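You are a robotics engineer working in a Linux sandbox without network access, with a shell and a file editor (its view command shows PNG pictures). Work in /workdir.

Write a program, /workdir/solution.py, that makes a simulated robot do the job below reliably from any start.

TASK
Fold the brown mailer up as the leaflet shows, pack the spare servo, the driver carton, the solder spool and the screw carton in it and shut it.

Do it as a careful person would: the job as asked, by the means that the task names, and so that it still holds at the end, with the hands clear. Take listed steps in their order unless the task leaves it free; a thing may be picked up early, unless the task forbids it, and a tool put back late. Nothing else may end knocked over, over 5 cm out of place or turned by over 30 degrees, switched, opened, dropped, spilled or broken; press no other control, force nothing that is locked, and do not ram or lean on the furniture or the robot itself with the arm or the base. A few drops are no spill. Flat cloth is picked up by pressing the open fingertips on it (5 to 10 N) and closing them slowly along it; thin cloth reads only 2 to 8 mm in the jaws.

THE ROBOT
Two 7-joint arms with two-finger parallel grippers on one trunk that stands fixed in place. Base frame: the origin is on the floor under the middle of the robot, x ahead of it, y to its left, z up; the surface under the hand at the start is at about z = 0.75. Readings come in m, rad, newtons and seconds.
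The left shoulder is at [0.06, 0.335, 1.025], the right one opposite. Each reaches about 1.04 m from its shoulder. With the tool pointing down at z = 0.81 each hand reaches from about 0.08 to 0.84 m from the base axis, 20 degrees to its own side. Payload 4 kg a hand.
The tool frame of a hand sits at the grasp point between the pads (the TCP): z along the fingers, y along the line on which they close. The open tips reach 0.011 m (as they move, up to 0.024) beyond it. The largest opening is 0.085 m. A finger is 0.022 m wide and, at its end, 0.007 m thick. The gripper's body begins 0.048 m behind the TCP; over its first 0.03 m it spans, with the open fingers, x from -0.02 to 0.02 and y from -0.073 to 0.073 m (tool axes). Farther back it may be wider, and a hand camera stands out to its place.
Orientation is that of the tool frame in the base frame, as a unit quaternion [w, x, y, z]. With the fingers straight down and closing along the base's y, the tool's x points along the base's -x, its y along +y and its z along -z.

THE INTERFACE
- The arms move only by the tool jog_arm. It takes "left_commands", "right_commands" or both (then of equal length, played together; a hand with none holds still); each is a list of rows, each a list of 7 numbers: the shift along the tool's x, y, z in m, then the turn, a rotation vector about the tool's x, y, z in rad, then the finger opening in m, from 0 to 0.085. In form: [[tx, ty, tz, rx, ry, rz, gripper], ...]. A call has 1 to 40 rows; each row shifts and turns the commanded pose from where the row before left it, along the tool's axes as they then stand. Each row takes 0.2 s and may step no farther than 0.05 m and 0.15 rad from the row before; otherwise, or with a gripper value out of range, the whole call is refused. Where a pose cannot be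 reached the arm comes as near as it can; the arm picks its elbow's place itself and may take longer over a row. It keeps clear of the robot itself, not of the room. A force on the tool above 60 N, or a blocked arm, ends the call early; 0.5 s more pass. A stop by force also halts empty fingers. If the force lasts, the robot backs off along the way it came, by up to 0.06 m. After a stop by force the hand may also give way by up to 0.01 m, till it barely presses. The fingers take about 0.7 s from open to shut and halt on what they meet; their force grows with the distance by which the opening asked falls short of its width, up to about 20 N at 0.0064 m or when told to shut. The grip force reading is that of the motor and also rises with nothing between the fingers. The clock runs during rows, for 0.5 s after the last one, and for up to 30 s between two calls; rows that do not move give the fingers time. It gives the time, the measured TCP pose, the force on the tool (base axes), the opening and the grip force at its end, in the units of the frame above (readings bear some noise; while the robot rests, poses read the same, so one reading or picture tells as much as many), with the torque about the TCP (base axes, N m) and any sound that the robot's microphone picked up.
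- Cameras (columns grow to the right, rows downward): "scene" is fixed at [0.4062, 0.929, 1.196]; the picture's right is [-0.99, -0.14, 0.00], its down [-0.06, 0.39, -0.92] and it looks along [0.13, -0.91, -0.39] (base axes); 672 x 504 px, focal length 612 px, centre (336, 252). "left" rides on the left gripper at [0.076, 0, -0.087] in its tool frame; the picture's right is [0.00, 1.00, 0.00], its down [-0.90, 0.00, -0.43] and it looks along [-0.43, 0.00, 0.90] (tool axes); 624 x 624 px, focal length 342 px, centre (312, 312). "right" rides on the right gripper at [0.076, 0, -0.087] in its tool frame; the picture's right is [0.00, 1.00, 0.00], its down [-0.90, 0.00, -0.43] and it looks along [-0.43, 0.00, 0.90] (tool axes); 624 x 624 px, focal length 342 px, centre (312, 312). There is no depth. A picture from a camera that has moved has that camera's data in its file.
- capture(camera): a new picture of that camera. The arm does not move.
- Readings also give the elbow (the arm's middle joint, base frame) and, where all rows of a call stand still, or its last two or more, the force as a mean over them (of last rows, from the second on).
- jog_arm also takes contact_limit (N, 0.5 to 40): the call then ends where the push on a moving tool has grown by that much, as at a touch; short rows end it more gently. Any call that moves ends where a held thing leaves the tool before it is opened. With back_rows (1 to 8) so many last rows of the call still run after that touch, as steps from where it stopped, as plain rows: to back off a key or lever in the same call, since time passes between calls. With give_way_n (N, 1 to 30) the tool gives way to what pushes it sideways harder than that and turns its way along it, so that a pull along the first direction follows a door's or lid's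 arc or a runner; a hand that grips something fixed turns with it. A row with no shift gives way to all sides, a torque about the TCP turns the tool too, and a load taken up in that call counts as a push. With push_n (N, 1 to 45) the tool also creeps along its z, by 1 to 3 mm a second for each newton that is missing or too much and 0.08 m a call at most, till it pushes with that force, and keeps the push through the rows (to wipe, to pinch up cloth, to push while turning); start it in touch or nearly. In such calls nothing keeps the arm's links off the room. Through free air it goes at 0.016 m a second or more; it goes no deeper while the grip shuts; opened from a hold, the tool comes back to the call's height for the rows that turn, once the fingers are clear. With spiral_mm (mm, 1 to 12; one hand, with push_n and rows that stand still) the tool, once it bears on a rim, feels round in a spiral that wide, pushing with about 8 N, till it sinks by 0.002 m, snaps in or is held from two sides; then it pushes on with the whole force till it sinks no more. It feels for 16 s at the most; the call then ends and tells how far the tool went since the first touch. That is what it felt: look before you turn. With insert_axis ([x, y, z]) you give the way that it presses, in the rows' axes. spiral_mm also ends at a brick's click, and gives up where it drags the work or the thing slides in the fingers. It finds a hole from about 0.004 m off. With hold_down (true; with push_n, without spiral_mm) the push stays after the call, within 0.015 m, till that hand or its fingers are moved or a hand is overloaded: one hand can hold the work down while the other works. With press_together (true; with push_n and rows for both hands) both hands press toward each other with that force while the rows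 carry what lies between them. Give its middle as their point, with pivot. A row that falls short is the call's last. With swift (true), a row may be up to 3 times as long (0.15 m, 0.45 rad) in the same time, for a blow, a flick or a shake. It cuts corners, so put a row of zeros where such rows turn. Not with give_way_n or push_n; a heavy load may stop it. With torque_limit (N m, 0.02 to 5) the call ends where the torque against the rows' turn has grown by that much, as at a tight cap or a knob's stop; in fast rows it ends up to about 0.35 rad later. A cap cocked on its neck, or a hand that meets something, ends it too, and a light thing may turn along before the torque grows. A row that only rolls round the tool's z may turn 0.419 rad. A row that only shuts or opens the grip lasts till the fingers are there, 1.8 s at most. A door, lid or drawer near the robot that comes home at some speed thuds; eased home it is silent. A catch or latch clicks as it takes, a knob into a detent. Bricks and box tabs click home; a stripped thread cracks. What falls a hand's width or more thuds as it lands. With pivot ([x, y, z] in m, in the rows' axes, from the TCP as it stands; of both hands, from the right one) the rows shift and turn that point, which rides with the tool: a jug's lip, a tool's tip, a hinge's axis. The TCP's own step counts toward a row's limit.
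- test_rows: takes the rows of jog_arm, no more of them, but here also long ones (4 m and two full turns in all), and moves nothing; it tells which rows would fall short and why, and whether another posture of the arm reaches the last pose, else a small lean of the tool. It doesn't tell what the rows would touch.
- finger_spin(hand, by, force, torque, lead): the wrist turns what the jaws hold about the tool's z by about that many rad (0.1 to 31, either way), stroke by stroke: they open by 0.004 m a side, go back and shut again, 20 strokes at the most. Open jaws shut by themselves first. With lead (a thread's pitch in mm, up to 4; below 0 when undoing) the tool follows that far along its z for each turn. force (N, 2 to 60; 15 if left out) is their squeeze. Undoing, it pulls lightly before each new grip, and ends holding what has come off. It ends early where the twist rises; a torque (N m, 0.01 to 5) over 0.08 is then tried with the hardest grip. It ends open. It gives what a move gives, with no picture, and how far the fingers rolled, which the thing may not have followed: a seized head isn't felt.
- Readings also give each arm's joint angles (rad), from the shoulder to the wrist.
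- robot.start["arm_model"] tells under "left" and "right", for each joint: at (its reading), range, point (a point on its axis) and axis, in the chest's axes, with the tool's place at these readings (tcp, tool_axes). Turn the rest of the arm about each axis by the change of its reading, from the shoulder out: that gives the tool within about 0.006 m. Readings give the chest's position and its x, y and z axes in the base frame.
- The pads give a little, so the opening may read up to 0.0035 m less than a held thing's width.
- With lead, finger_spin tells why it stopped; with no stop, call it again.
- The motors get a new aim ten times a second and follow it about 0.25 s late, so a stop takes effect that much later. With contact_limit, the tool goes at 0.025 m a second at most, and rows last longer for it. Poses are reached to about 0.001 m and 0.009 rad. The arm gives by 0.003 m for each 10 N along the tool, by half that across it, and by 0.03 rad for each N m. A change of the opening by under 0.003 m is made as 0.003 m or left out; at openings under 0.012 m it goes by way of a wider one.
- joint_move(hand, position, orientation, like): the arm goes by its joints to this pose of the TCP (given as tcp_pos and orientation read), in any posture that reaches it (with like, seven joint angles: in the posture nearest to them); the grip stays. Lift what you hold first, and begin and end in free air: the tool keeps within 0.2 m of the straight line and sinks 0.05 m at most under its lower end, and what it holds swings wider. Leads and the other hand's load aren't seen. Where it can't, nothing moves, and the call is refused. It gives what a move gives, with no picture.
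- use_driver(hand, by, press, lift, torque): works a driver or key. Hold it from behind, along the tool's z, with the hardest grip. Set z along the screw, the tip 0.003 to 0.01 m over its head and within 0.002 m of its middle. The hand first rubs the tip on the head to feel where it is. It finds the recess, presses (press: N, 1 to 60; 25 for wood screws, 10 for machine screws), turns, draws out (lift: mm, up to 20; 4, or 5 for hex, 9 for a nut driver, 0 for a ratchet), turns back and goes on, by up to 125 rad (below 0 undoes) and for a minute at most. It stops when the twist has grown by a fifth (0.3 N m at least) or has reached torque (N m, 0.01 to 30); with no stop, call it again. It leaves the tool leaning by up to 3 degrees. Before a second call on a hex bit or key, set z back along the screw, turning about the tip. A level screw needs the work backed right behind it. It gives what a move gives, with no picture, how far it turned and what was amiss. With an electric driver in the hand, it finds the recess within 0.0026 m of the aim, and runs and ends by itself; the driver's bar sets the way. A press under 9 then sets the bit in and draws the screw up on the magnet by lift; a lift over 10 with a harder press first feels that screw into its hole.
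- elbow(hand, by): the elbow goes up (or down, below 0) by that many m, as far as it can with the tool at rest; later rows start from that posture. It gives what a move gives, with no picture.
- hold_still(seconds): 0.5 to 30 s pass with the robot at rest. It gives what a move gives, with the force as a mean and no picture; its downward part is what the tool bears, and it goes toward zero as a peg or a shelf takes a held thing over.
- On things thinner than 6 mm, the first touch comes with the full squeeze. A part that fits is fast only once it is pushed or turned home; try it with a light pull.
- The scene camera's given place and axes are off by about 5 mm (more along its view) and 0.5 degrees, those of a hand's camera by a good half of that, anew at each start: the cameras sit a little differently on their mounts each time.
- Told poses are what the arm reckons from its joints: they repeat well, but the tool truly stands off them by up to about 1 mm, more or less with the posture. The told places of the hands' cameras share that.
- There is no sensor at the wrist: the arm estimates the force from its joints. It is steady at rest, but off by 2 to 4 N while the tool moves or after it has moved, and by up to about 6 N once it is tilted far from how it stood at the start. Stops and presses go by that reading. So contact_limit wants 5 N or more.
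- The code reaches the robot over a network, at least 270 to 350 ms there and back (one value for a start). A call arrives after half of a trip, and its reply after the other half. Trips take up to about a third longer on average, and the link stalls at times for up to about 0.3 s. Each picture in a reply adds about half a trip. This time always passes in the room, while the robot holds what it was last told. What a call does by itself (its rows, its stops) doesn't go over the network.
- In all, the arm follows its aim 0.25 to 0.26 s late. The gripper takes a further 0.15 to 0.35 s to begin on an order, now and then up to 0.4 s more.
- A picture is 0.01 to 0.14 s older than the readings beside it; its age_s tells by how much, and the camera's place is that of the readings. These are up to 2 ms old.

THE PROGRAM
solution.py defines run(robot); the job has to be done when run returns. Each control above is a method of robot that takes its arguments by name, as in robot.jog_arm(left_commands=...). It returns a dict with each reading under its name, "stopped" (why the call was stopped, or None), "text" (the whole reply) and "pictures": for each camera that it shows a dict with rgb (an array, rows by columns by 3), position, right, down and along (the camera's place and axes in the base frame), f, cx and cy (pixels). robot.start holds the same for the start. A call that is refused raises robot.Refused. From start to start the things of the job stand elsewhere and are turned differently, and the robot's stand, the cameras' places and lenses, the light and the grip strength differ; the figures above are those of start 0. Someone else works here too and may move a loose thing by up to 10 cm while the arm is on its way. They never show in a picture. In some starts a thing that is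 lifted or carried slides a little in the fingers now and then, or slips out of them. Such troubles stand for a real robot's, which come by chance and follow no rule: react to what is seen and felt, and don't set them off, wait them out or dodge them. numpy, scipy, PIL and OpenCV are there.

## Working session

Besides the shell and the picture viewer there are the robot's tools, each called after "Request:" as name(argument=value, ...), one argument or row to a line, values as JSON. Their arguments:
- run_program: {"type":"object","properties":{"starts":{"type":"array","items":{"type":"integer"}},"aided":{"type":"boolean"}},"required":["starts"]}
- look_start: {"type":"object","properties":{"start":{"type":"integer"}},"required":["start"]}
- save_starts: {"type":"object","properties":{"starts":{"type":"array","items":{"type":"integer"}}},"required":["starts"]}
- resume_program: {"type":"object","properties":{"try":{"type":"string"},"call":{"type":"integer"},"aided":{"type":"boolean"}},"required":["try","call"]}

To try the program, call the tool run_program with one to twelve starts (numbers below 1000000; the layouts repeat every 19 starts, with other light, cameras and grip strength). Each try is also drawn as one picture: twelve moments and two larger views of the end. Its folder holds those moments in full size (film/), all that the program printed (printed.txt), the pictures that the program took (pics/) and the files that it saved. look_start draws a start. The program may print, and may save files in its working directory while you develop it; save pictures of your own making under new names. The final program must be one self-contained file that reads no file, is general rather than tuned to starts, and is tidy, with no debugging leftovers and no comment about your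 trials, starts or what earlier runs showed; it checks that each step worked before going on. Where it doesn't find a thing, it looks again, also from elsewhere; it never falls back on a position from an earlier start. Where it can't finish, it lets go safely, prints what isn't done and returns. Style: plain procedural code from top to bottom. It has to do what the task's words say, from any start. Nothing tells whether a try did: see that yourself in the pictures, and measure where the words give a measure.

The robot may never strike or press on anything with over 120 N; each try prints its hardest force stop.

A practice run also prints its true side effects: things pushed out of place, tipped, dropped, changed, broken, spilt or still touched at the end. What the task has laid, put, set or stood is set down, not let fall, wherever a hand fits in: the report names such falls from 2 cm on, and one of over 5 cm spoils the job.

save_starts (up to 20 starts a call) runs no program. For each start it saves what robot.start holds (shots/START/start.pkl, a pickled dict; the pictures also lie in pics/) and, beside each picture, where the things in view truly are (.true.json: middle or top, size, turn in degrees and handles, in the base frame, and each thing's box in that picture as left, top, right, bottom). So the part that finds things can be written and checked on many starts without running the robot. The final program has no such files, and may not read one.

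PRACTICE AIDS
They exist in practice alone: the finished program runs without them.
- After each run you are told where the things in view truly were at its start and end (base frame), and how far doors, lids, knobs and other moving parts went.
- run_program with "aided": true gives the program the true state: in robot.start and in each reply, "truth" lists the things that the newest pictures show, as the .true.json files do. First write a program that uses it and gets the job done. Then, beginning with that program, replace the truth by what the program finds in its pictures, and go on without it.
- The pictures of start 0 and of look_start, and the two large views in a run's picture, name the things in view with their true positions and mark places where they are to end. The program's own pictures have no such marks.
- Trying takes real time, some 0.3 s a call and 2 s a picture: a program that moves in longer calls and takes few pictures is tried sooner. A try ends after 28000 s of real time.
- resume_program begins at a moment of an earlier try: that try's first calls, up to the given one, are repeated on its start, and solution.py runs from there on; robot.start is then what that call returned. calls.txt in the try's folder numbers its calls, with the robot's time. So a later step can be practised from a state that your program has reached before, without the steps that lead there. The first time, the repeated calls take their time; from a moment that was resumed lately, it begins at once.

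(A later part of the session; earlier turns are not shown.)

```bash
cd /workdir && cat src/e_place.py src/f_fold.py
```

```text
# ---------------------------------------------------------------- sliding the blank into place

WORK_YAW = -90
# Opposite corners between an ear and a side wall, for the left and the right fingertips.
CAGES = [((su * 130, sv * 55), (-su * 130, -sv * 55)) for su in (-1, 1) for sv in (-1, 1)]
FLAT_OUTLINE = np.vstack([along_outline(panel[3], 14)[0] for name, panel in PANELS.items() if name != 'base'])


def turned_flat(points, yaw):
    return np.asarray(points, float) @ rot(UP, yaw)[:2, :2].T


def best_station(needed, wish, least_x):
    """The place nearest the wished one where the needed points (mailer's frame) have room."""
    places = np.stack(np.meshgrid(np.arange(least_x, 480, 4.0), np.arange(130, 320, 4.0)), -1).reshape(-1, 2)
    lack = np.maximum(0, 6 - room(places[:, None] + turned_flat(needed, WORK_YAW))).max(1)
    return places[np.argmin(20 * lack + np.linalg.norm(places - wish, axis=1))]


def in_corner(corner, yaw, gap):
    """From the blank's middle to shut, upright fingertips that stand a gap off both edges of a corner."""
    normals = turned_flat(np.diag(np.sign(corner)), yaw)
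    return turned_flat(corner, yaw) + (np.abs(normals) @ (11, 7) + gap) @ normals


def cage_margin(cage, yaw, places):
    """By how much both hands have table, room and reach when the blank lies at these places."""
    offsets = [in_corner(corner, yaw, 4) for corner in cage]
    margin = offsets[0][1] - offsets[1][1]
    for hand, offset in zip(HANDS, offsets):
        tip = places + offset
        out = np.linalg.norm(tip - SHOULDERS[hand], axis=-1)
        for limit in (tip[..., 0] - S['edge'] - 8, room(tip) - 12, room(tip + (22, 0)) - 12, out - 230, 730 - out):
            margin = np.minimum(margin, limit)
    return margin


def plan_slides(station):
    """The cheapest way to the station from each state (cage, yaw, x, y) of a grid."""
    axes = (np.arange(-180, 180, 5), station[0] + np.arange(-120, 230, 12), station[1] + np.arange(-300, 230, 12))
    places = np.stack(np.meshgrid(*axes[1:], indexing='ij'), -1)
    cost, allowed = [], []
    for yaw in axes[0]:
        outline = places[:, :, None] + turned_flat(FLAT_OUTLINE, yaw)
        clear, overhang = room(outline).min(2), np.maximum(0, S['edge'] - outline[..., 0].min(2))
        borne = places[..., 0] + turned_flat((0, 45), yaw)[0] > S['edge'] + 45
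        cost.append(1 + (np.maximum(0, 20 - clear) / 4) ** 2 + overhang / 60)
        allowed.append([(cage_margin(cage, yaw, places) > 6) & borne & (clear > -20) for cage in CAGES])
    allowed = np.swapaxes(allowed, 0, 1)
    allowed[:, :, -1] = allowed[:, :, :, -1] = False
    cost = np.broadcast_to(cost, allowed.shape).ravel()
    nodes, links = np.arange(allowed.size).reshape(allowed.shape), []
    steps = [(0, a - 1, b - 1, c - 1) for a, b, c in np.ndindex(3, 3, 3)][14:] + [(k, 0, 0, 0) for k in (1, 2)]
    for step in steps:
        both = allowed & np.roll(allowed, step, (0, 1, 2, 3))
        a, b = nodes[both], np.roll(nodes, step, (0, 1, 2, 3))[both]
        length = np.linalg.norm(np.multiply(step[1:], (16, 12, 12)))
        links.append((a, b, length * (cost[a] + cost[b]) / 2 + 400 * bool(step[0])))
    a, b, weight = map(np.concatenate, zip(*links))
    goals = nodes[:, (WORK_YAW + 180) // 5, 10, 25]
    distance, following, _ = dijkstra(csr_matrix((weight, (a, b)), (nodes.size,) * 2), directed=False,
                                      indices=goals, return_predecessors=True, min_only=True)
    return axes, distance.reshape(nodes.shape), following


def next_slide(plan):
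    """The cage and the path (yaw, x, y) of the first slide from where the blank lies."""
    axes, distance, following = plan
    here = np.array([BOX['yaw'], BOX['x'], BOX['y']])
    away = np.sqrt((3 * wrap(axes[0] - here[0]))[:, None, None] ** 2
                   + (axes[1] - here[1])[:, None] ** 2 + (axes[2] - here[2]) ** 2)
    margins = np.array([cage_margin(cage, here[0], here[1:]) for cage in CAGES]).reshape(-1, 1, 1, 1)
    total = np.where((away < 30) & (margins > -4), distance + 25 * away + 300 * np.maximum(0, -margins), np.inf)
    if not np.isfinite(total.min()):
        raise Trouble('there is no free way to slide the blank')
    node, path = total.argmin(), [here]
    cage = np.unravel_index(node, total.shape)[0]
    while node >= 0 and np.unravel_index(node, total.shape)[0] == cage:
        path.append([axis[i] for axis, i in zip(axes, np.unravel_index(node, total.shape)[1:])])
        node = following[node]
    path = np.array(path)
    path[:, 0] = np.unwrap(path[:, 0], period=360)
    path[1:-1] = (path[:-2] + path[1:-1] + path[2:]) / 3
    return CAGES[cage], path


def caged(cage, path, gap, heights):
    return {hand: [table_pose(*(state[1:] + in_corner(corner, state[0], gap)), height)
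                   for state in path for height in heights] for hand, corner in zip(HANDS, cage)}


def place_blank():
    """Slides the blank, held between two fingertips, to where there is room to fold it.

    The fingertips bear lightly on the table, or they would ride up on the card.
    """
    fingers = [(u, v) for u in (-15, 15) for v in (300, -140)]
    station = best_station(np.vstack([1.03 * FLAT_OUTLINE, fingers]), (370, 150), S['edge'] + 130)
    plan = plan_slides(station)
    for _ in range(12):
        if abs(BOX['x'] - station[0]) < 5 and abs(BOX['y'] - station[1]) < 10 and abs(wrap(BOX['yaw'] - WORK_YAW)) < 4:
            return
        cage, path = next_slide(plan)
        move(caged(cage, path[:1], 7, (130, 50)), settle=1)
        if look():
            path[0] = path[0, 0] + wrap(BOX['yaw'] - path[0, 0]), BOX['x'], BOX['y']
            move(caged(cage, path[:1], 7, (10,)), step=20)
            move(caged(cage, path[:1], 7, (-2, -2)), step=6)
            move(caged(cage, path[:1], 0, (-2,)), step=4)
            move(caged(cage, path, 0, (-2,)), step=22, settle=1)
            BOX.update(zip(('yaw', 'x', 'y'), path[-1]))
            move(caged(cage, path[-1:], 7, (-2, -2, 20)), step=10)
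        move({hand: [raised(hand, 130)] + path for hand, path in overhead().items()}, settle=1)
        look()
    raise Trouble('the blank could not be slid into place')


# ---------------------------------------------------------------- folding
# A side is -1 (left) or 1 (right). One hand holds the mailer down while the other folds.

def hands_for(side):
    """The hand that works on a side, and the one that holds."""
    return HANDS if side < 0 else HANDS[::-1]


def beside(side):
    """Over one side of the mailer, looking down at it."""
    return pose((side * 170, -40, 150), (-side, 0, 0), leaning(side, 0, 30))


def stand_by(paths, creases=None):
    """Goes along paths that depend on the mailer's place, and again if it has moved meanwhile."""
    for _ in range(4):
        move(paths(), settle=1)
        if look(creases):
            return
    raise Trouble('the mailer does not lie still')


def press(hand, at, newtons, against=0):
    """Presses open fingertips on flat card, braced against a push along v; `at` gives the pose for a height."""
    low = 3 + 11 * abs(at(0)[1][2, 0])
    move({hand: [at(low + 40), at(low + 8)]})
    move({hand: [at(low - 6)]}, step=5, settle=1)
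    if S['reply'][hand + '_ft_force'][2] < 6:
        raise Trouble('the holding hand does not bear on the card')
    for _ in range(2):
        excess = S['reply'][hand + '_ft_force'] @ box_frame()[1] - (0, against, newtons)
        move({hand: [shifted(S['aim'][hand], np.clip(excess / (2.4, 2.4, 3.2), -7, 7))]}, step=4, settle=1)


def kink_edge(hand, way, edge, length, u, tail):
    """Pushes on the edge of a flat panel and, keeping the push, lifts it by friction about its crease."""
    def at(v, z):
        return pose((u, way * (v + 11), z), TO_FRONT)

    move({hand: [at(edge + 9, 70), at(edge + 9, 10)]})
    move({hand: [at(edge + 9, -1), at(edge + 9, -1), at(edge - 10, -1)]}, step=5, settle=1)
    crease = np.clip(way * fingertips(hand)[1] - 11, edge - 4, edge + 4) - length
    arc = [at(crease + (length - 10) * c, (length - 6) * s - 1) for s, c in map(sincos, np.linspace(0, 45, 11))]
    move({hand: arc + tail}, step=7)


def on_wall(way, angle, radius, camera, lean=0):
    """Fingertips against the outside of the front (way -1) or back (way 1) wall."""
    s, c = sincos(angle)
    ls, lc = sincos(lean)
    return pose((25, way * (54 + radius * c + 1.5 * s + 11 * lc), 1.5 + radius * s - 1.5 * c - 11 * ls),
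                camera, leaning(0, way, lean))


def fold_front_wall():
    """Card springs back, so each wall is folded well past upright and held there for a while."""
    def holding(z):
        return pose((0, 20, z), TO_BACK, leaning(0, 1, 31), 85)

    move({'left': [holding(150)]})
    stand_by(lambda: {'left': [holding(150)], 'right': [pose((25, -135, 130), TO_FRONT)]})
    for attempt in range(3):
        press('left', holding, 35, 8)
        if BOX.get('front', 0) < 20:
            kink_edge('right', -1, 112, 58, 25, [])
        else:
            move({'right': [pose((25, -135, 60), TO_FRONT), on_wall(-1, BOX['front'] - 25, 42, TO_FRONT)]})
        move({'right': [on_wall(-1, a, 42, TO_FRONT) for a in np.linspace(90, 148 + 4 * attempt, 10)]}, step=8)
        wait(8)
        move({'right': [on_wall(-1, a, 42, TO_FRONT) for a in np.linspace(140, 85, 6)]
              + [pose((25, -100, 45), TO_FRONT), pose((25, -135, 130), TO_FRONT)]}, step=12)
        move({'left': [holding(20), holding(150)]}, settle=1)
        BOX.update({'front': 84, ('front ear', -1): -5, ('front ear', 1): -5})
        look({'front': (0, 110)})
        if BOX['front'] > 68:
            return
    raise Trouble('the front wall does not stay up')


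def lift_flap():
    """Stands the tuck flap up, so that the lid and back wall can be raised by it."""
    def holding(z):
        return pose((0, 12, z), (-1, 0, 0), leaning(1, 0, 30), 36)

    move({'left': [pose((-120, 200, 180), TO_BACK, leaning(0, 1, 10)), pose((-60, 260, 160), TO_FRONT)]})
    for _ in range(3):
        move({'left': [pose((0, 270, 140), TO_FRONT)], 'right': [holding(130)]})
        press('right', holding, 33, -8)
        kink_edge('left', 1, 269.5, 55, 0, [pose((0, 228, 36), TO_FRONT), pose((0, 218, 34), TO_FRONT)])
        move({'left': [pose((0, 262, 38), TO_FRONT), pose((0, 266, 80), TO_FRONT)]}, step=15)
        move({'right': [holding(20), holding(120)]})
        BOX['flap'] = 56
        move({'left': [pose((-40, 240, 170), (1, 0, 0), opening=66)], 'right': [on_side_panel(130)]}, settle=1)
        look({'flap': (0, 90), 'lid': (0, 40)})
        if BOX['flap'] > 30:
            return
    raise Trouble('the tuck flap did not come up')


def on_side_panel(z):
    return pose((168, 0, z), (-1, 0, 0), leaning(1, 0, 30), 70)


def raise_back_wall():
    """Pinches the flap and swings it, taut, about the back wall's crease."""
    def on_flap(angle, opening=0):
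        lean = np.interp(angle, (100, 145), (0, 15))
        (s, c), (ls, lc) = sincos(angle), sincos(lean)
        return pose((25, 54 + 163 * c - 22 * ls, 163 * s + 22 * lc), (1, 0, 0), leaning(0, -1, lean), opening)

    press('right', on_side_panel, 26)
    move({'left': [pose((25, 232, z), (1, 0, 0), opening=66) for z in (80, 22)]})
    move({'left': [on_flap(0, 30), on_flap(0)]}, step=5, settle=4)
    if grip_width('left') < 1:
        raise Trouble('the tuck flap was not caught')
    move({'left': [on_flap(a) for a in np.arange(5, 131, 5)]}, step=18)
    wait(2)
    move({'left': [on_flap(a) for a in np.arange(124, 75, -6)]}, step=20)
    move({'left': [on_flap(76, 50)] * 4 + [shifted(on_flap(76, 50), (0, 0, 70))]})


def fold_back_wall():
    def behind(v, z, lean=20):
        return pose((25, v, z), TO_BACK, leaning(0, 1, lean))

    for attempt in range(3):
        arc = [on_wall(1, angle, radius, TO_BACK, lean)
               for angle, radius, lean in ((85, 48, 20), (100, 47, 18), (120, 45, 8), (135, 45, 0), (147, 45, 0))]
        move({'left': [pose((25, 110, 255), (1, 0, 0)), behind(200, 230, 0), behind(180, 70)]})
        move({'left': arc}, step=10)
        move({'left': [on_wall(1, angle, 45, TO_BACK) for angle in (155, 162 + 2 * attempt)]}, step=5)
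        wait(8)
        move({'left': arc[::-1] + [behind(110, 70)]}, step=10)
        move({'left': [behind(170, 90), pose((-190, 170, 150), TO_BACK), beside(-1)]})
        move({'right': [on_side_panel(20), on_side_panel(100), beside(1)]}, settle=1)
        BOX.update({'back': 91, 'lid': 1, 'flap': 4, ('back ear', -1): -24, ('back ear', 1): -24})
        look({'back': (0, 110), 'front': (60, 110)})
        if BOX['back'] > 82:
            return
        if BOX['back'] < 55:
            break
        press('right', on_side_panel, 26)
        move({'left': [pose((-170, 60, 255), (1, 0, 0))]})
    raise Trouble('the back wall does not stay up')


def on_front_wall(side, height=0, opening=0, back=0):
    """The holding hand astride the front wall, while a side is worked on."""
    s, c = sincos(30)
    slant = min(back, 60) * sincos(BOX['front'])[1]
    return pose((-side * (16 + back * s), -54 - slant, 8.5 + height + back * c),
                (side, 0, 0), leaning(-side, 0, 30), opening)


def take_hold(side):
    """Pinches the front wall, slides the mailer to where that side has room, and presses it down."""
    worker, keeper = hands_for(side)
    for _ in range(3):
        stand_by(lambda: {keeper: [on_front_wall(side, 2, 30, 130)], worker: [beside(side)]}, {'front': (65, 105)})
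        move({keeper: [on_front_wall(side, 2, 30, back) for back in (70, 8, 0)]}, step=20)
        move({keeper: [on_front_wall(side, 2)]}, settle=4)
        if 1 < grip_width(keeper) < 6:
            break
        let_go(side)
    else:
        raise Trouble('the front wall was not caught')
    needed = [(u, v) for u in (-95, 95) for v in (-70, 0, 100, 200)]
    for s in (-1, 1):
        out = 100 if BOX.get(('outer', s), 0) > 80 else 234 if s == side else 210
        needed += [(s * out, v) for v in range(-56, 57, 14)] + [(s * (out - 22), v) for v in (-100, -80, 80, 100)]
    here = np.array([BOX['x'], BOX['y'], BOX['yaw']])
    way = np.r_[best_station(needed, (378, 170), S['edge'] + 85) - here[:2], wrap(WORK_YAW - here[2])]
    path = []
    for t in np.linspace(0, 1, 2 + int(np.linalg.norm(way * (1, 1, 3)) / 14)):
        BOX.update(zip(('x', 'y', 'yaw'), here + t * way), front=90)
        path.append((on_front_wall(side, 2), beside(side)))
    move({keeper: [p[0] for p in path], worker: [p[1] for p in path]})
    move({keeper: [on_front_wall(side, -7)]}, step=4, settle=1)
    look(hands=[worker])


def let_go(side):
    worker, keeper = hands_for(side)
    move({keeper: [on_front_wall(side, 1)] + [on_front_wall(side, 1, 26)] * 3
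          + [on_front_wall(side, 2, 26, back) for back in (60, 130)]}, step=25)
    move({keeper: [beside(-side)], worker: [beside(side)]}, settle=1)


def fold_ears(side):
    """Kinks both ears of a side inward, then drives open fingers between them to fold them far over."""
    worker = hands_for(side)[0]
    ears = ('front ear', side), ('back ear', side)

    def at(out, v, z=14, opening=0):
        return pose((side * out, v, z), (-side, 0, 0), leaning(side, 0, 55), opening)

    def kink(way):
        return [at(74 + 38 * c, way * (62 - 38 * s)) for s, c in map(sincos, (0, 20, 40, 55))]

    for _ in range(2):
        move({worker: [at(150, -95, 80), at(112, -90)]})
        move({worker: kink(-1)}, step=10)
        move({worker: [at(110, -50), at(150, -50, 22), at(150, 94, 22), at(112, 94)]}, step=25)
        move({worker: kink(1)}, step=10)
        move({worker: [at(110, 50), at(150, 50, 22), at(150, 0, 22, 70)]}, step=25, settle=2)
        move({worker: [at(115, 0, 14, 70), at(90, 0, 14, 44), at(70, 0, 14, 44), at(50, 0, 14, 50)]}, step=8)
        wait(3)
        move({worker: [at(120, 0, 14, 50), at(160, 0, 60, 50)]}, step=15)
        move({worker: [beside(side)]}, settle=1)
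        BOX.update(dict.fromkeys(ears, 87), back=88)
        look(dict.fromkeys(ears, (-28, 92)), [worker])
        if min(BOX[ear] for ear in ears) > 30:
            return BOX.update(dict.fromkeys(ears, 87))
    raise Trouble('an ear does not stay folded in')


def roll_side(side):
    """Sweeps a side wall up, rolls its inner wall over the ears and pinches the tabs into their slots."""
    worker, keeper = hands_for(side)
    chain = {('outer', side): 90, ('top', side): 80, ('inner', side): 100}

    def at(out, z, lean, opening, across, along, v, nod):
        """Puts a point of the hand, given from between the fingertips, at (out, z)."""
        (s, c), (ns, nc) = sincos(lean), sincos(nod)
        return pose((side * (out + across * c - along * s), v, z - across * s - along * c),
                    TO_FRONT, (-side * s * nc, ns, -c * nc), opening)

    def under(out, z, opening=0):
        return at(out, z, 40, opening, opening / 2 + 13, 6, -8, 0)

    def astride(out, z, opening, lean=0, v=15, nod=15):
        return at(out, z, lean, opening, -opening / 2, 0, v, nod)

    def tipped(angle):
        """The holding hand, tipping the mailer about its far edge so that a finger fits under this side."""
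        origin, axes = box_frame()
        place, tool, _ = on_front_wall(side)
        edge, turn = origin + axes @ (-side * 83, 0, 0), rot(axes @ (0, -side, 0), angle)
        return edge + turn @ (place - edge), turn @ tool, 0

    for _ in range(3):
        move({worker: [under(215, 90)], keeper: [on_front_wall(side, -3), tipped(0)]})
        move({worker: [under(222, z) for z in (60, 40, 22)], keeper: [tipped(a) for a in (2, 4, 6)]}, step=20, settle=1)
        move({worker: [under(185, 22)]}, step=15)
        move({keeper: [tipped(a) for a in (4, 2, 0)] + [on_front_wall(side, -4), on_front_wall(side, -7)]})
        move({worker: [under(83 + 92 * sincos(a)[1], 1.5 + 92 * sincos(a)[0], np.interp(a, (70, 80, 90), (0, 15, 36)))
                       for a in range(20, 111, 10)]}, step=10)
        move({worker: [astride(85, 48, 36, 38, -4, 3), astride(85, 40, 40, 20, 6, 10), astride(85, 25, 46)]}, step=5)
        move({worker: [astride(85, 13, 38)]}, step=4, settle=2)
        move({worker: [astride(85, 13, 26), astride(85, 14, 18), astride(83, 15, 8), astride(79.5, 16, 0)]},
             step=2, settle=8)
        shut = grip_width(worker) < 11.5
        move({worker: [astride(89, 16, 20)]}, step=5, settle=4)
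        move({worker: [astride(90, 50, 22, 0, 5), astride(90, 95, 22, 0, -10)]}, step=20)
        move({worker: [beside(side)]}, settle=1)
        BOX.update(chain, back=89)
        look({('outer', side): (0, 95)}, [worker])
        if shut and BOX['outer', side] > 80:
            return BOX.update(chain)
    raise Trouble('a side wall does not lock in its slots')


def fold_wing(side):
    """Pushes a lid wing forward and round, then squeezes it flat on the lid so that it stays square."""
    worker = hands_for(side)[0]

    def at(out, v, opening=46):
        return pose((side * (out + 6), 57 + v, 100), (-side, 0, 0), leaning(side, 0, 55), opening)

    for _ in range(2):
        move({worker: [at(150, -40), at(150, 52), at(106, 52)]})
        move({worker: [at(72 + 34 * c, 30 - 34 * s) for s, c in map(sincos, (0, 20, 40, 60, 75, 90))]
              + [at(55, -3), at(38, -3)]}, step=8)
        move({worker: [at(38, -2, 0)]}, settle=10)
        move({worker: [at(38, -3)] * 4 + [at(80, -5), at(150, -10)]}, step=12)
        move({worker: [beside(side)]}, settle=1)
        BOX['wing', side] = 95
        look({('wing', side): (0, 130), 'lid': (-20, 20)}, [worker])
        if BOX['wing', side] > 75:
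            return
    raise Trouble('a lid wing does not stay folded')


def lean_lid_back():
    """Takes the lid back by its flap; this creases the flap and clears the opening."""
    def on_flap(back, lean, opening=0, above=0):
        (s, c), (ls, lc) = sincos(back), sincos(lean)
        return pose((0, 57 + 105 * s - 33 * ls, 59.5 + 105 * c + 33 * lc + above),
                    (1, 0, 0), leaning(0, -1, lean), opening)

    for _ in range(2):
        move({'left': [pose((-170, 20, 250), (1, 0, 0), opening=70), on_flap(2, 0, 70, 50), on_flap(2, 0, 70)]})
        move({'left': [on_flap(2, 0)]}, settle=5)
        move({'left': list(map(on_flap, np.linspace(10, 85, 9), np.linspace(3, 25, 9)))
              + list(map(on_flap, np.linspace(80, 42, 5), np.linspace(24, 14, 5)))}, step=12)
        move({'left': [on_flap(42, 14, 50)] * 4 + [on_flap(42, 8, 50, 60), pose((-170, 60, 230), (1, 0, 0)), beside(-1)]},
             settle=1)
        BOX.update(lid=-42, flap=56)
        look({'lid': (-70, 10), 'flap': (0, 80)}, ['left'])
        if BOX['lid'] < -25:
            return
    raise Trouble('the lid does not stay back')
```

```bash
cd /workdir && cat ops2.py dev.py steps0.py steps.py mk.py
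```

```text
def sc(a): return np.sin(np.radians(a)),np.cos(np.radians(a))
def lean(du,dv,deg):
    s,c=sc(deg); n=np.hypot(du,dv); return (-du/n*s,-dv/n*s,-c)
def look(tag='look',cams=('scene',)):
    T=tr(tag,cams)
    if 'brown mailer' in T: truthbox(T)
    else: print('NO BOX')
    return T
def sync(h): S[h]=(*meas(h),S[h][2])
F=(0,-1,0); BK=(0,1,0)
def hands(sg): return ('left','right') if sg<0 else ('right','left')
def boxyaw(): return np.degrees(np.arctan2(S['B'][1,0],S['B'][0,0]))
def glide(x,y,yaw,f,step=14):
    o0=S['o'].copy(); a0=boxyaw(); da=(yaw-a0+180)%360-180
    k=int(max(np.hypot(x-o0[0],y-o0[1])/step,abs(da)/(step/3),1))+1; W=[]
    for t in np.linspace(0,1,k+1)[1:]:
        setbox(o0[0]+(x-o0[0])*t,o0[1]+(y-o0[1])*t,a0+da*t); W.append(f())
    return W
def turned(pose,about,axis,deg):
    c=S['o']+S['B']@np.asarray(about,float); R=rot(S['B']@np.asarray(axis,float),deg)
    return (c+R@(pose[0]-c),R@pose[1],pose[2])
def QQ(sg):
    def Q(w,z,lam=0,g=0,v=0,ref='lead',beta=0):
        s,c=sc(lam); k,b={'lead':(g/2+7,0),'ledge':(g/2+13,6),'outer':(-g/2,0),'inner':(g/2,0),'mid':(0,0)}[ref]
        sb,cb=sc(beta)
        return P([sg*(w+k*c-b*s),v,z-k*s-b*c],F,(-sg*s*cb,sb,-c*cb),g)
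    return Q
def HP(sg,z=0,g=0,back=0):
    "holder on the front wall; sg = side being worked on"
    s,c=sc(30); return P([-sg*(16+back*s),-54,8.5+z+back*c],(sg,0,0),lean(-sg,0,30),g)
def park(sg): return P([sg*170,-40,150],(-sg,0,0),lean(sg,0,30),0)
def s_hold(sg,to=None):
    h,o=hands(sg)
    move(**{o:[HP(sg,2,30,130)],h:[park(sg)]}); look()
    move(**{o:[HP(sg,2,30,70),HP(sg,2,30,8),HP(sg,2,30)]},step=20)
    move(**{o:HP(sg,2,0)},settle=4); st('pinched')
    if to: move(**{o:glide(*to,lambda:HP(sg,2,0))})
    move(**{o:HP(sg,-7)},step=4,settle=1); st('held'); tr()
def s_letgo(sg):
    h,o=hands(sg)
    move(**{o:[HP(sg,1),HP(sg,1,26),HP(sg,1,26),HP(sg,1,26),HP(sg,2,26,60),HP(sg,2,26,130)]},step=25)
def s_ears(sg):
    h,o=hands(sg); Z=lean(sg,0,55); X=(-sg,0,0)
    E=lambda w,v,z=14,g=0:P([sg*w,v,z],X,Z,g)
    def K(sv,a,r=38):
        s,c=sc(a); return E(80+r*c-6,sv*(54-r*s+8))
    move(**{h:[E(150,-95,80),E(112,-90)]})
    move(**{h:[K(-1,a) for a in (0,20,40,55)]},step=10); st('front ear'); tr()
    move(**{h:[E(110,-50),E(150,-50),E(150,92),E(112,92)]},step=25)
    move(**{h:[K(1,a) for a in (0,20,40,55)]},step=10); st('back ear'); tr()
    move(**{h:[E(110,50),E(150,50),E(150,0,g=70)]},step=25,settle=2); tr('kinked')
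    move(**{h:[E(115,0,g=70),E(90,0,g=44),E(70,0,g=44),E(50,0,g=50)]},step=8); st(); tr('50')
    S['robot'].hold_still(seconds=3)
    move(**{h:[E(120,0,g=50),E(160,0,60,g=50)]},step=15); tr('ears')
def s_side(sg,V=-8):
    h,o=hands(sg); Q=QQ(sg)
    move(**{h:[Q(215,90,40,v=V,ref='ledge')],o:[HP(sg,-3),HP(sg,0)]})
    W=[turned(HP(sg,0),[-sg*83,0,0],[0,-sg,0],a) for a in (2,4,6)]
    move(**{o:W,h:[Q(222,60,40,v=V,ref='ledge'),Q(222,40,40,v=V,ref='ledge'),Q(222,22,40,v=V,ref='ledge')]},step=20,settle=1); tr('rolled')
    move(**{h:[Q(185,22,40,v=V,ref='ledge')]},step=15)
    move(**{o:W[::-1]+[HP(sg,0),HP(sg,-4),HP(sg,-7)]}); st('down'); tr()
    C=lambda p,g=0,R=92:Q(83+R*sc(p)[1],1.5+R*sc(p)[0],40,g,V,'ledge')
    move(**{h:[C(20),C(30),C(40),C(50),C(60),C(70),C(80,15),C(90,36),C(100,36),C(110,36)]},step=10); st(); tr('up')
    O=lambda w,z,lam,g,v=15,b=15:Q(w,z,lam,g,v,'outer',b)
    move(**{h:[O(85,48,38,36,-4,3),O(85,40,20,40,6,10),O(85,25,0,46)]},step=5); st(); tr('0deg')
    move(**{h:[O(85,13,0,38)]},step=4,settle=2); st(); tr('low')
    move(**{h:[O(85,13,0,26),O(85,14,0,18),O(83,15,0,8),O(79.5,16,0,0)]},step=2,settle=4); st(); tr('shut')
    move(**{h:[O(89,16,0,20)]},step=5,settle=4); st(); tr('open')
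    move(**{h:[O(90,50,0,22,5),O(90,95,0,22,-10),Q(150,110,10,0,-20,'mid',10)]},step=20); tr('free')
def s_wing(sg,vl=57,z=100):
    h,o=hands(sg); Z=lean(sg,0,55); X=(-sg,0,0); g=46
    E=lambda w,v,g=g:P([sg*(w+6),vl+v,z],X,Z,g)
    def K(a,r=34):
        s,c=sc(a); return E(72+r*c,-r*s+g/2+7)
    move(**{h:[E(150,-40),E(150,52),E(106,52)]})
    move(**{h:[K(0),K(20),K(40)]},step=8); st(); tr('40')
    move(**{h:[K(60),K(75),K(90)]},step=8); st(); tr('90')
    move(**{h:[E(55,-3),E(38,-3)]},step=8); st(); tr('in')
    move(**{h:[E(38,-2,0)]},settle=6); st(); tr('squeezed')
    move(**{h:[E(38,-3)]*4+[E(80,-5),E(150,-10)]},step=12); tr('wing')
def s_lidback(sg,U=0):
    h,o=hands(sg); X=(-sg,0,0)
    def at(th,b,g=0,up=0):
        s,c=sc(th); sb,cb=sc(b); return P([sg*U,57+105*s-33*sb,59.5+105*c+33*cb+up],X,lean(0,-1,b),g)
    move(**{h:[P([sg*170,20,250],X,g=70),at(2,0,70,50),at(2,0,70)]})
    move(**{h:at(2,0)},settle=5); st('flap'); tr()
    move(**{h:[at(t,b) for t,b in zip(np.linspace(10,85,9),np.linspace(3,25,9))]},step=12); st(); tr('back')
    move(**{h:[at(t,b) for t,b in zip(np.linspace(80,42,5),np.linspace(24,14,5))]},step=12)
    move(**{h:[at(42,14,50)]*4+[at(42,8,50,60)]}); tr('lid')
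def jt(tag=''):
    r=S['r']; print(tag,'R elbow',r['right_elbow'],np.round(np.degrees(r['right_joint angles'])))
def tuck(h='right'):
    r=S['r']=S['robot'].elbow(hand=h,by=0.2); jt('elbow up'); print([l for l in r['text'].split('\n') if not l.startswith(('left_','right_','chest','time'))])
def s_pack():
    T=tr('items',('scene','right')); h='right'
    slots={'spare servo':(-28,23,54,20),'driver carton':(-30,-17,50,17),'solder spool':(30,23,40,18),'screw carton':(30,-17,48,17)}
    for n,(u,v,L,H) in slots.items():
        t=T[n]; c=1000*np.array(t['centre']); yaw=t['yaw']; print(n,c,yaw,t['size'])
        az=(yaw+90+10)%180-10; az=az+180 if az<10 else az
        R=frame((0,0,-1),(*sc(az)[::-1],0))
        G=lambda z,g:(np.array([c[0],c[1],z+reach(g)]),R,g)
        z0=c[2]-H/2+8
        move(right=[(np.array([380,-120,880.]),R,L+20)]); jt('mid'); tuck()
        move(right=[G(880,L+20),G(z0+30,L+20)]); jt('above'); move(right=[G(z0,L+20)],step=10,settle=1)
        move(right=[(G(z0,L)[0],R,0)],settle=5); st('grip')
        g=1000*S['r']['right_grip_width']
        def D(u,v,z,lam=0,g1=0):
            p,R1,_=P([u,v,z],F,lean(-u,0,lam),g=g); return (p,R1,g1)
        z=3+8+L/2*sc(8)[0]+1
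        move(right=[(G(850,L)[0],R,0),D(170,-20,95),D(u,-15,95),D(u,v,85,8),D(u,v,35,8)]); move(right=[D(u,v,z,8)],step=5,settle=1); st('in')
        move(right=[D(u,v,z,8,L+5)],settle=4); st('open'); move(right=[D(u*.7,v,70,8,L+5),D(u*.7,-15,110,0,L+5)])
        T2=look('placed',('right',)); t=T2.get(n)
        if t: print('   at',S['B'].T@(1000*np.array(t['centre'])-S['o']),t['yaw'],t['tilt'])
        move(right=[P([170,-30,120],F,g=L+5)])
def s_shut(sg=1,beta=18):
    h,o=hands(sg); look(); Q=QQ(-sg)
    def B(th,s,g,b=beta,U=10):
        sn,c=sc(th); sb,cb=sc(b); p=np.array([55-s*sn+1.5*c,59.5+s*c+1.5*sn])-g/2*np.array([cb,sb])
        return P([sg*U,*p],(-sg,0,0),lean(0,-1,b),g)
    def fold(th,tf,r,b=beta):
        d=lambda a:np.array([-sc(a)[0],sc(a)[1]]); n=lambda a:np.array(sc(a)[::-1])
        A=np.array([55,59.5])+105*d(th)+r*d(th+tf)+1.5*n(th+tf)
        s,g=np.linalg.solve(np.column_stack([d(th),-n(b)]),A-np.array([55,59.5])-1.5*n(th))
        print('fold',th,tf,round(s),round(g))
        return B(th,s,min(g,85),b)
    def corner(th,b,ov,g=85):
        sn,c=sc(th); sb,cb=sc(b); p=np.array([57-105*sn,59.5+105*c])+np.array([cb,sb])*(1.5-g/2)+ov*np.array([sb,-cb])
        return P([sg*10,*p],(-sg,0,0),lean(0,-1,b),g)
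    K=lambda w,z:Q(w,z,30,0,-12,'mid')
    move(**{o:[K(115,110),K(89,68)],h:[P([sg*10,60,250],(-sg,0,0),g=85),shifted0(corner(-42,-8,10),[0,25,70]),shifted0(corner(-42,-8,10),[0,25,0])]})
    move(**{o:[K(85.5,61),K(83,53)]},step=3,settle=1); st('press')
    move(**{h:[corner(t,b,ov) for t,b,ov in ((-42,-8,10),(-25,-6,13),(-10,-4,15),(5,-2,16),(20,0,15))]+[B(35,93,85,0),B(45,96,85,0),B(53,98,85,0)]},step=10); st(); tr('53',('scene',o))
    move(**{h:[B(53,98,65,0),B(53,98,48,0),B(53,98,48,0),B(53,98,48,0),B(53,98,48,6)]},step=5); st(); tr('over',('scene',o))
    move(**{h:[fold(53,60,44,15),fold(53,75,44),fold(53,90,43)]},step=3,settle=2); st(); tr('f90',('scene',o))
    move(**{h:[fold(53,102,42),fold(53,113,40)]},step=3,settle=2); st(); tr('f112',('scene',o))
    move(**{h:[fold(57,113,38),fold(61,112,36),fold(65,110,33)]},step=3,settle=2); st(); tr('65',('scene',o))
    move(**{h:[B(68,55,70,15),B(72,62,85,10),B(80,72,85,4),B(88,80,85,0),B(94,82,85,0)]},step=4,settle=2); st(); tr('home',('scene',o))
    move(**{h:[shifted(h,[0,0,100])],o:[K(85.5,61),K(89,68),K(130,130)]}); tr('free',('scene',o))
    S['robot'].hold_still(seconds=15); tr('later',('scene',o))
def shifted0(p,d): return (p[0]+S['B']@np.asarray(d,float),p[1],p[2])

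# ======== DEV ONLY ========
import pickle, zlib, base64, time, json, traceback
np.set_printoptions(suppress=True, precision=1, linewidth=200)
_LOG = open('log.txt', 'w'); _T = {}; _N = [0]
def log(*a): print(*a, file=_LOG, flush=True)
_KEY = {'front':'front wall','back':'back wall','lid':'lid','flap':'tuck flap','outer':'outer wall','top':'wall top','inner':'inner wall','wing':'lid wing','front ear':'front ear','back ear':'back ear'}
def _tname(k): return 'brown mailer '+(_KEY[k] if isinstance(k,str) else ('left ' if k[1]<0 else 'right ')+_KEY[k[0]])
def _short(n): return 'LID' if n.endswith(' lid') else ''.join(w[0] for w in n.split()[2:]).upper()
_LAST={}
def _truth():
    m=_T.get('brown mailer'); s=''
    if m and 'x' in BOX:
        d=(np.array([BOX['x'],BOX['y'],750])-1000*np.array(m['centre']))@box_frame()[1]
        s=f"err {d[0]:.1f},{d[1]:.1f},{wrap(BOX['yaw']-m['yaw']):.1f}"+(f" tilt{m['tilt']}" if m['tilt']>1 else '')
    now={_short(n):round(t['now']) for n,t in sorted(_T.items()) if 'now' in t and n.startswith('brown')}
    s+=' | '+' '.join(f'{k}={v}' for k,v in now.items() if abs(v-_LAST.get(k,0))>1)
    _LAST.update({k:v for k,v in now.items() if abs(v-_LAST.get(k,0))>1})
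    return s
class _Robot:
    def __init__(s,r): s.r=r; s.start=r.start; s.Refused=r.Refused
    def __getattr__(s,n):
        def f(**k):
            r=getattr(s.r,n)(**k); _N[0]+=1
            _T.update({t['name']:t for t in r.get('truth',[])})
            if n=='jog_arm':
                ex=[l for l in r['text'].split('\n') if not l.startswith(('left_','right_','chest','time','left joints','right joints','hardest','stops so'))]
                if ex: log(f'   !!{_N[0]}',' | '.join(ex).replace('; the commanded pose is now the measured one','').replace('the held thing left the tool','LTT')[:200])
                if r['right_elbow'][1]<-0.45: log('   elbow',r['right_elbow'])
            return r
        return f
_Q=[]
_fit=fit_mailer
def fit_mailer(v,c):
    q=_fit(v,c); _Q.append(round(q,2)); return q
_look=look
def look(creases=None,hands=HANDS):
    _Q.clear(); _T.clear()
    try: r=_look(creases,hands)
    finally:
        log(f" look@{_N[0]} q{[float(q) for q in _Q]} ({BOX['x']:.0f},{BOX['y']:.0f},{BOX['yaw']:.0f})",' '.join(f"{_short(_tname(k))}~{BOX.get(k,0):.0f}" for k in creases or {}),_truth())
    return r
_press=press
def press(h,*a):
    _press(h,*a); log('  press',h,S['reply'][h+'_ft_force']@box_frame()[1],fingertips(h))
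_kink=kink_edge
def kink_edge(h,*a):
    _kink(h,*a); log('  kinked',*[S['reply'][h+'_ft_force']@box_frame()[1] for h in HANDS])
def peek(tag='',cams=('scene',)):
    for c in cams: S['robot'].capture(camera=c)
    log(' peek',tag,_truth(),*[f"{h[0]}:{fingertips(h)} F{np.array(S['reply'][h+'_ft_force'])@box_frame()[1]} g{grip_width(h):.1f}" for h in HANDS])
def run(robot):
    S.update(robot=_Robot(robot), reply=robot.start, clicks=0)
    if STATE:
        s,b,_N[0]=pickle.loads(zlib.decompress(base64.b64decode(STATE))); S.update(s); BOX.update(b); S['room']=S['room'].astype(np.float32)
    try:
        for k,step in enumerate(STEPS):
            if k<FIRST: continue
            s={k:v for k,v in S.items() if k not in('robot','reply')}
            if 'room' in s: s['room']=np.clip(np.round(s['room']),-120,120).astype(np.int8)
            open(f'state{k}.txt','wb').write(base64.b64encode(zlib.compress(pickle.dumps((s,dict(BOX),_N[0])))))
            log(f"#{k} {step} call {_N[0]} t={S['reply']['time']:.0f}")
            exec(step)
        log('END t=',S['reply']['time'])
    except Exception as e:
        log('FAIL',_N[0],traceback.format_exc()[-500:] if not isinstance(e,Trouble) else e); print('FAIL',e)
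        try: peek('fail',('scene','left','right'))
        except Exception: pass
STEPS=['survey(); log(" edge",S["edge"],_truth())','place_blank()','fold_front_wall()','lift_flap()','raise_back_wall()','fold_back_wall()',
'take_hold(1); fold_ears(1); let_go(1)','take_hold(-1); fold_ears(-1)','roll_side(-1); let_go(-1)','take_hold(1); roll_side(1)','fold_wing(1); let_go(1)',
'take_hold(-1); fold_wing(-1)','lean_lid_back(); let_go(-1); look()']
STEPS=['survey(); log(" edge",S["edge"],_truth())','place_blank()','fold_front_wall()','lift_flap()','raise_back_wall()','fold_back_wall()',
'take_hold(1); fold_ears(1); let_go(1)','take_hold(-1); fold_ears(-1)','roll_side(-1); let_go(-1)','take_hold(1); roll_side(1)','fold_wing(1); let_go(1)',
'take_hold(-1); fold_wing(-1)','lean_lid_back(); let_go(-1); look()']
def exp():
    holding=lambda z: pose((0, 12, z), (-1, 0, 0), leaning(1, 0, 30), 36)
    move({'left': [pose((-120, 200, 180), TO_BACK, leaning(0, 1, 10)), pose((-60, 260, 160), TO_FRONT)]})
    move({'left': [pose((0, 270, 140), TO_FRONT)], 'right': [holding(130)]}); move({'right':[holding(16)]})
    for d in (3,6,9,12,15,18):
        move({'right':[holding(8.5-d)]},step=4,settle=1); F=[S['reply']['right_ft_force']]
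        for k in range(3):
            move({'left':[shifted(S['aim']['left'],(0,0,2))]}); F.append(S['reply']['right_ft_force'])
        log(d,fingertips('right'),*np.array(F))
    log(S['reply']['text'])
STEPS[3]='exp()'
"mk.py [last] | mk.py last RUN first : dev build"
import sys,glob
src=''.join(open(f).read() for f in sorted(glob.glob('src/[a-x]_*.py')))
last=int(sys.argv[1]) if len(sys.argv)>1 else 99
state,first='',0
if len(sys.argv)>2:
    first=int(sys.argv[3]); d=glob.glob(f'runs/{sys.argv[2]}*')[0]; state=open(f'{d}/state{first}.txt').read()
    print(d,[l for l in open(f'{d}/log.txt') if l.startswith(f'#{first} ')])
open('solution.py','w').write(src+open('dev.py').read()+open('steps.py').read()+f'\nSTEPS=STEPS[:{last+1}]\nFIRST={first}\nSTATE={state!r}\n')
compile(open('solution.py').read(),'s','exec')
```

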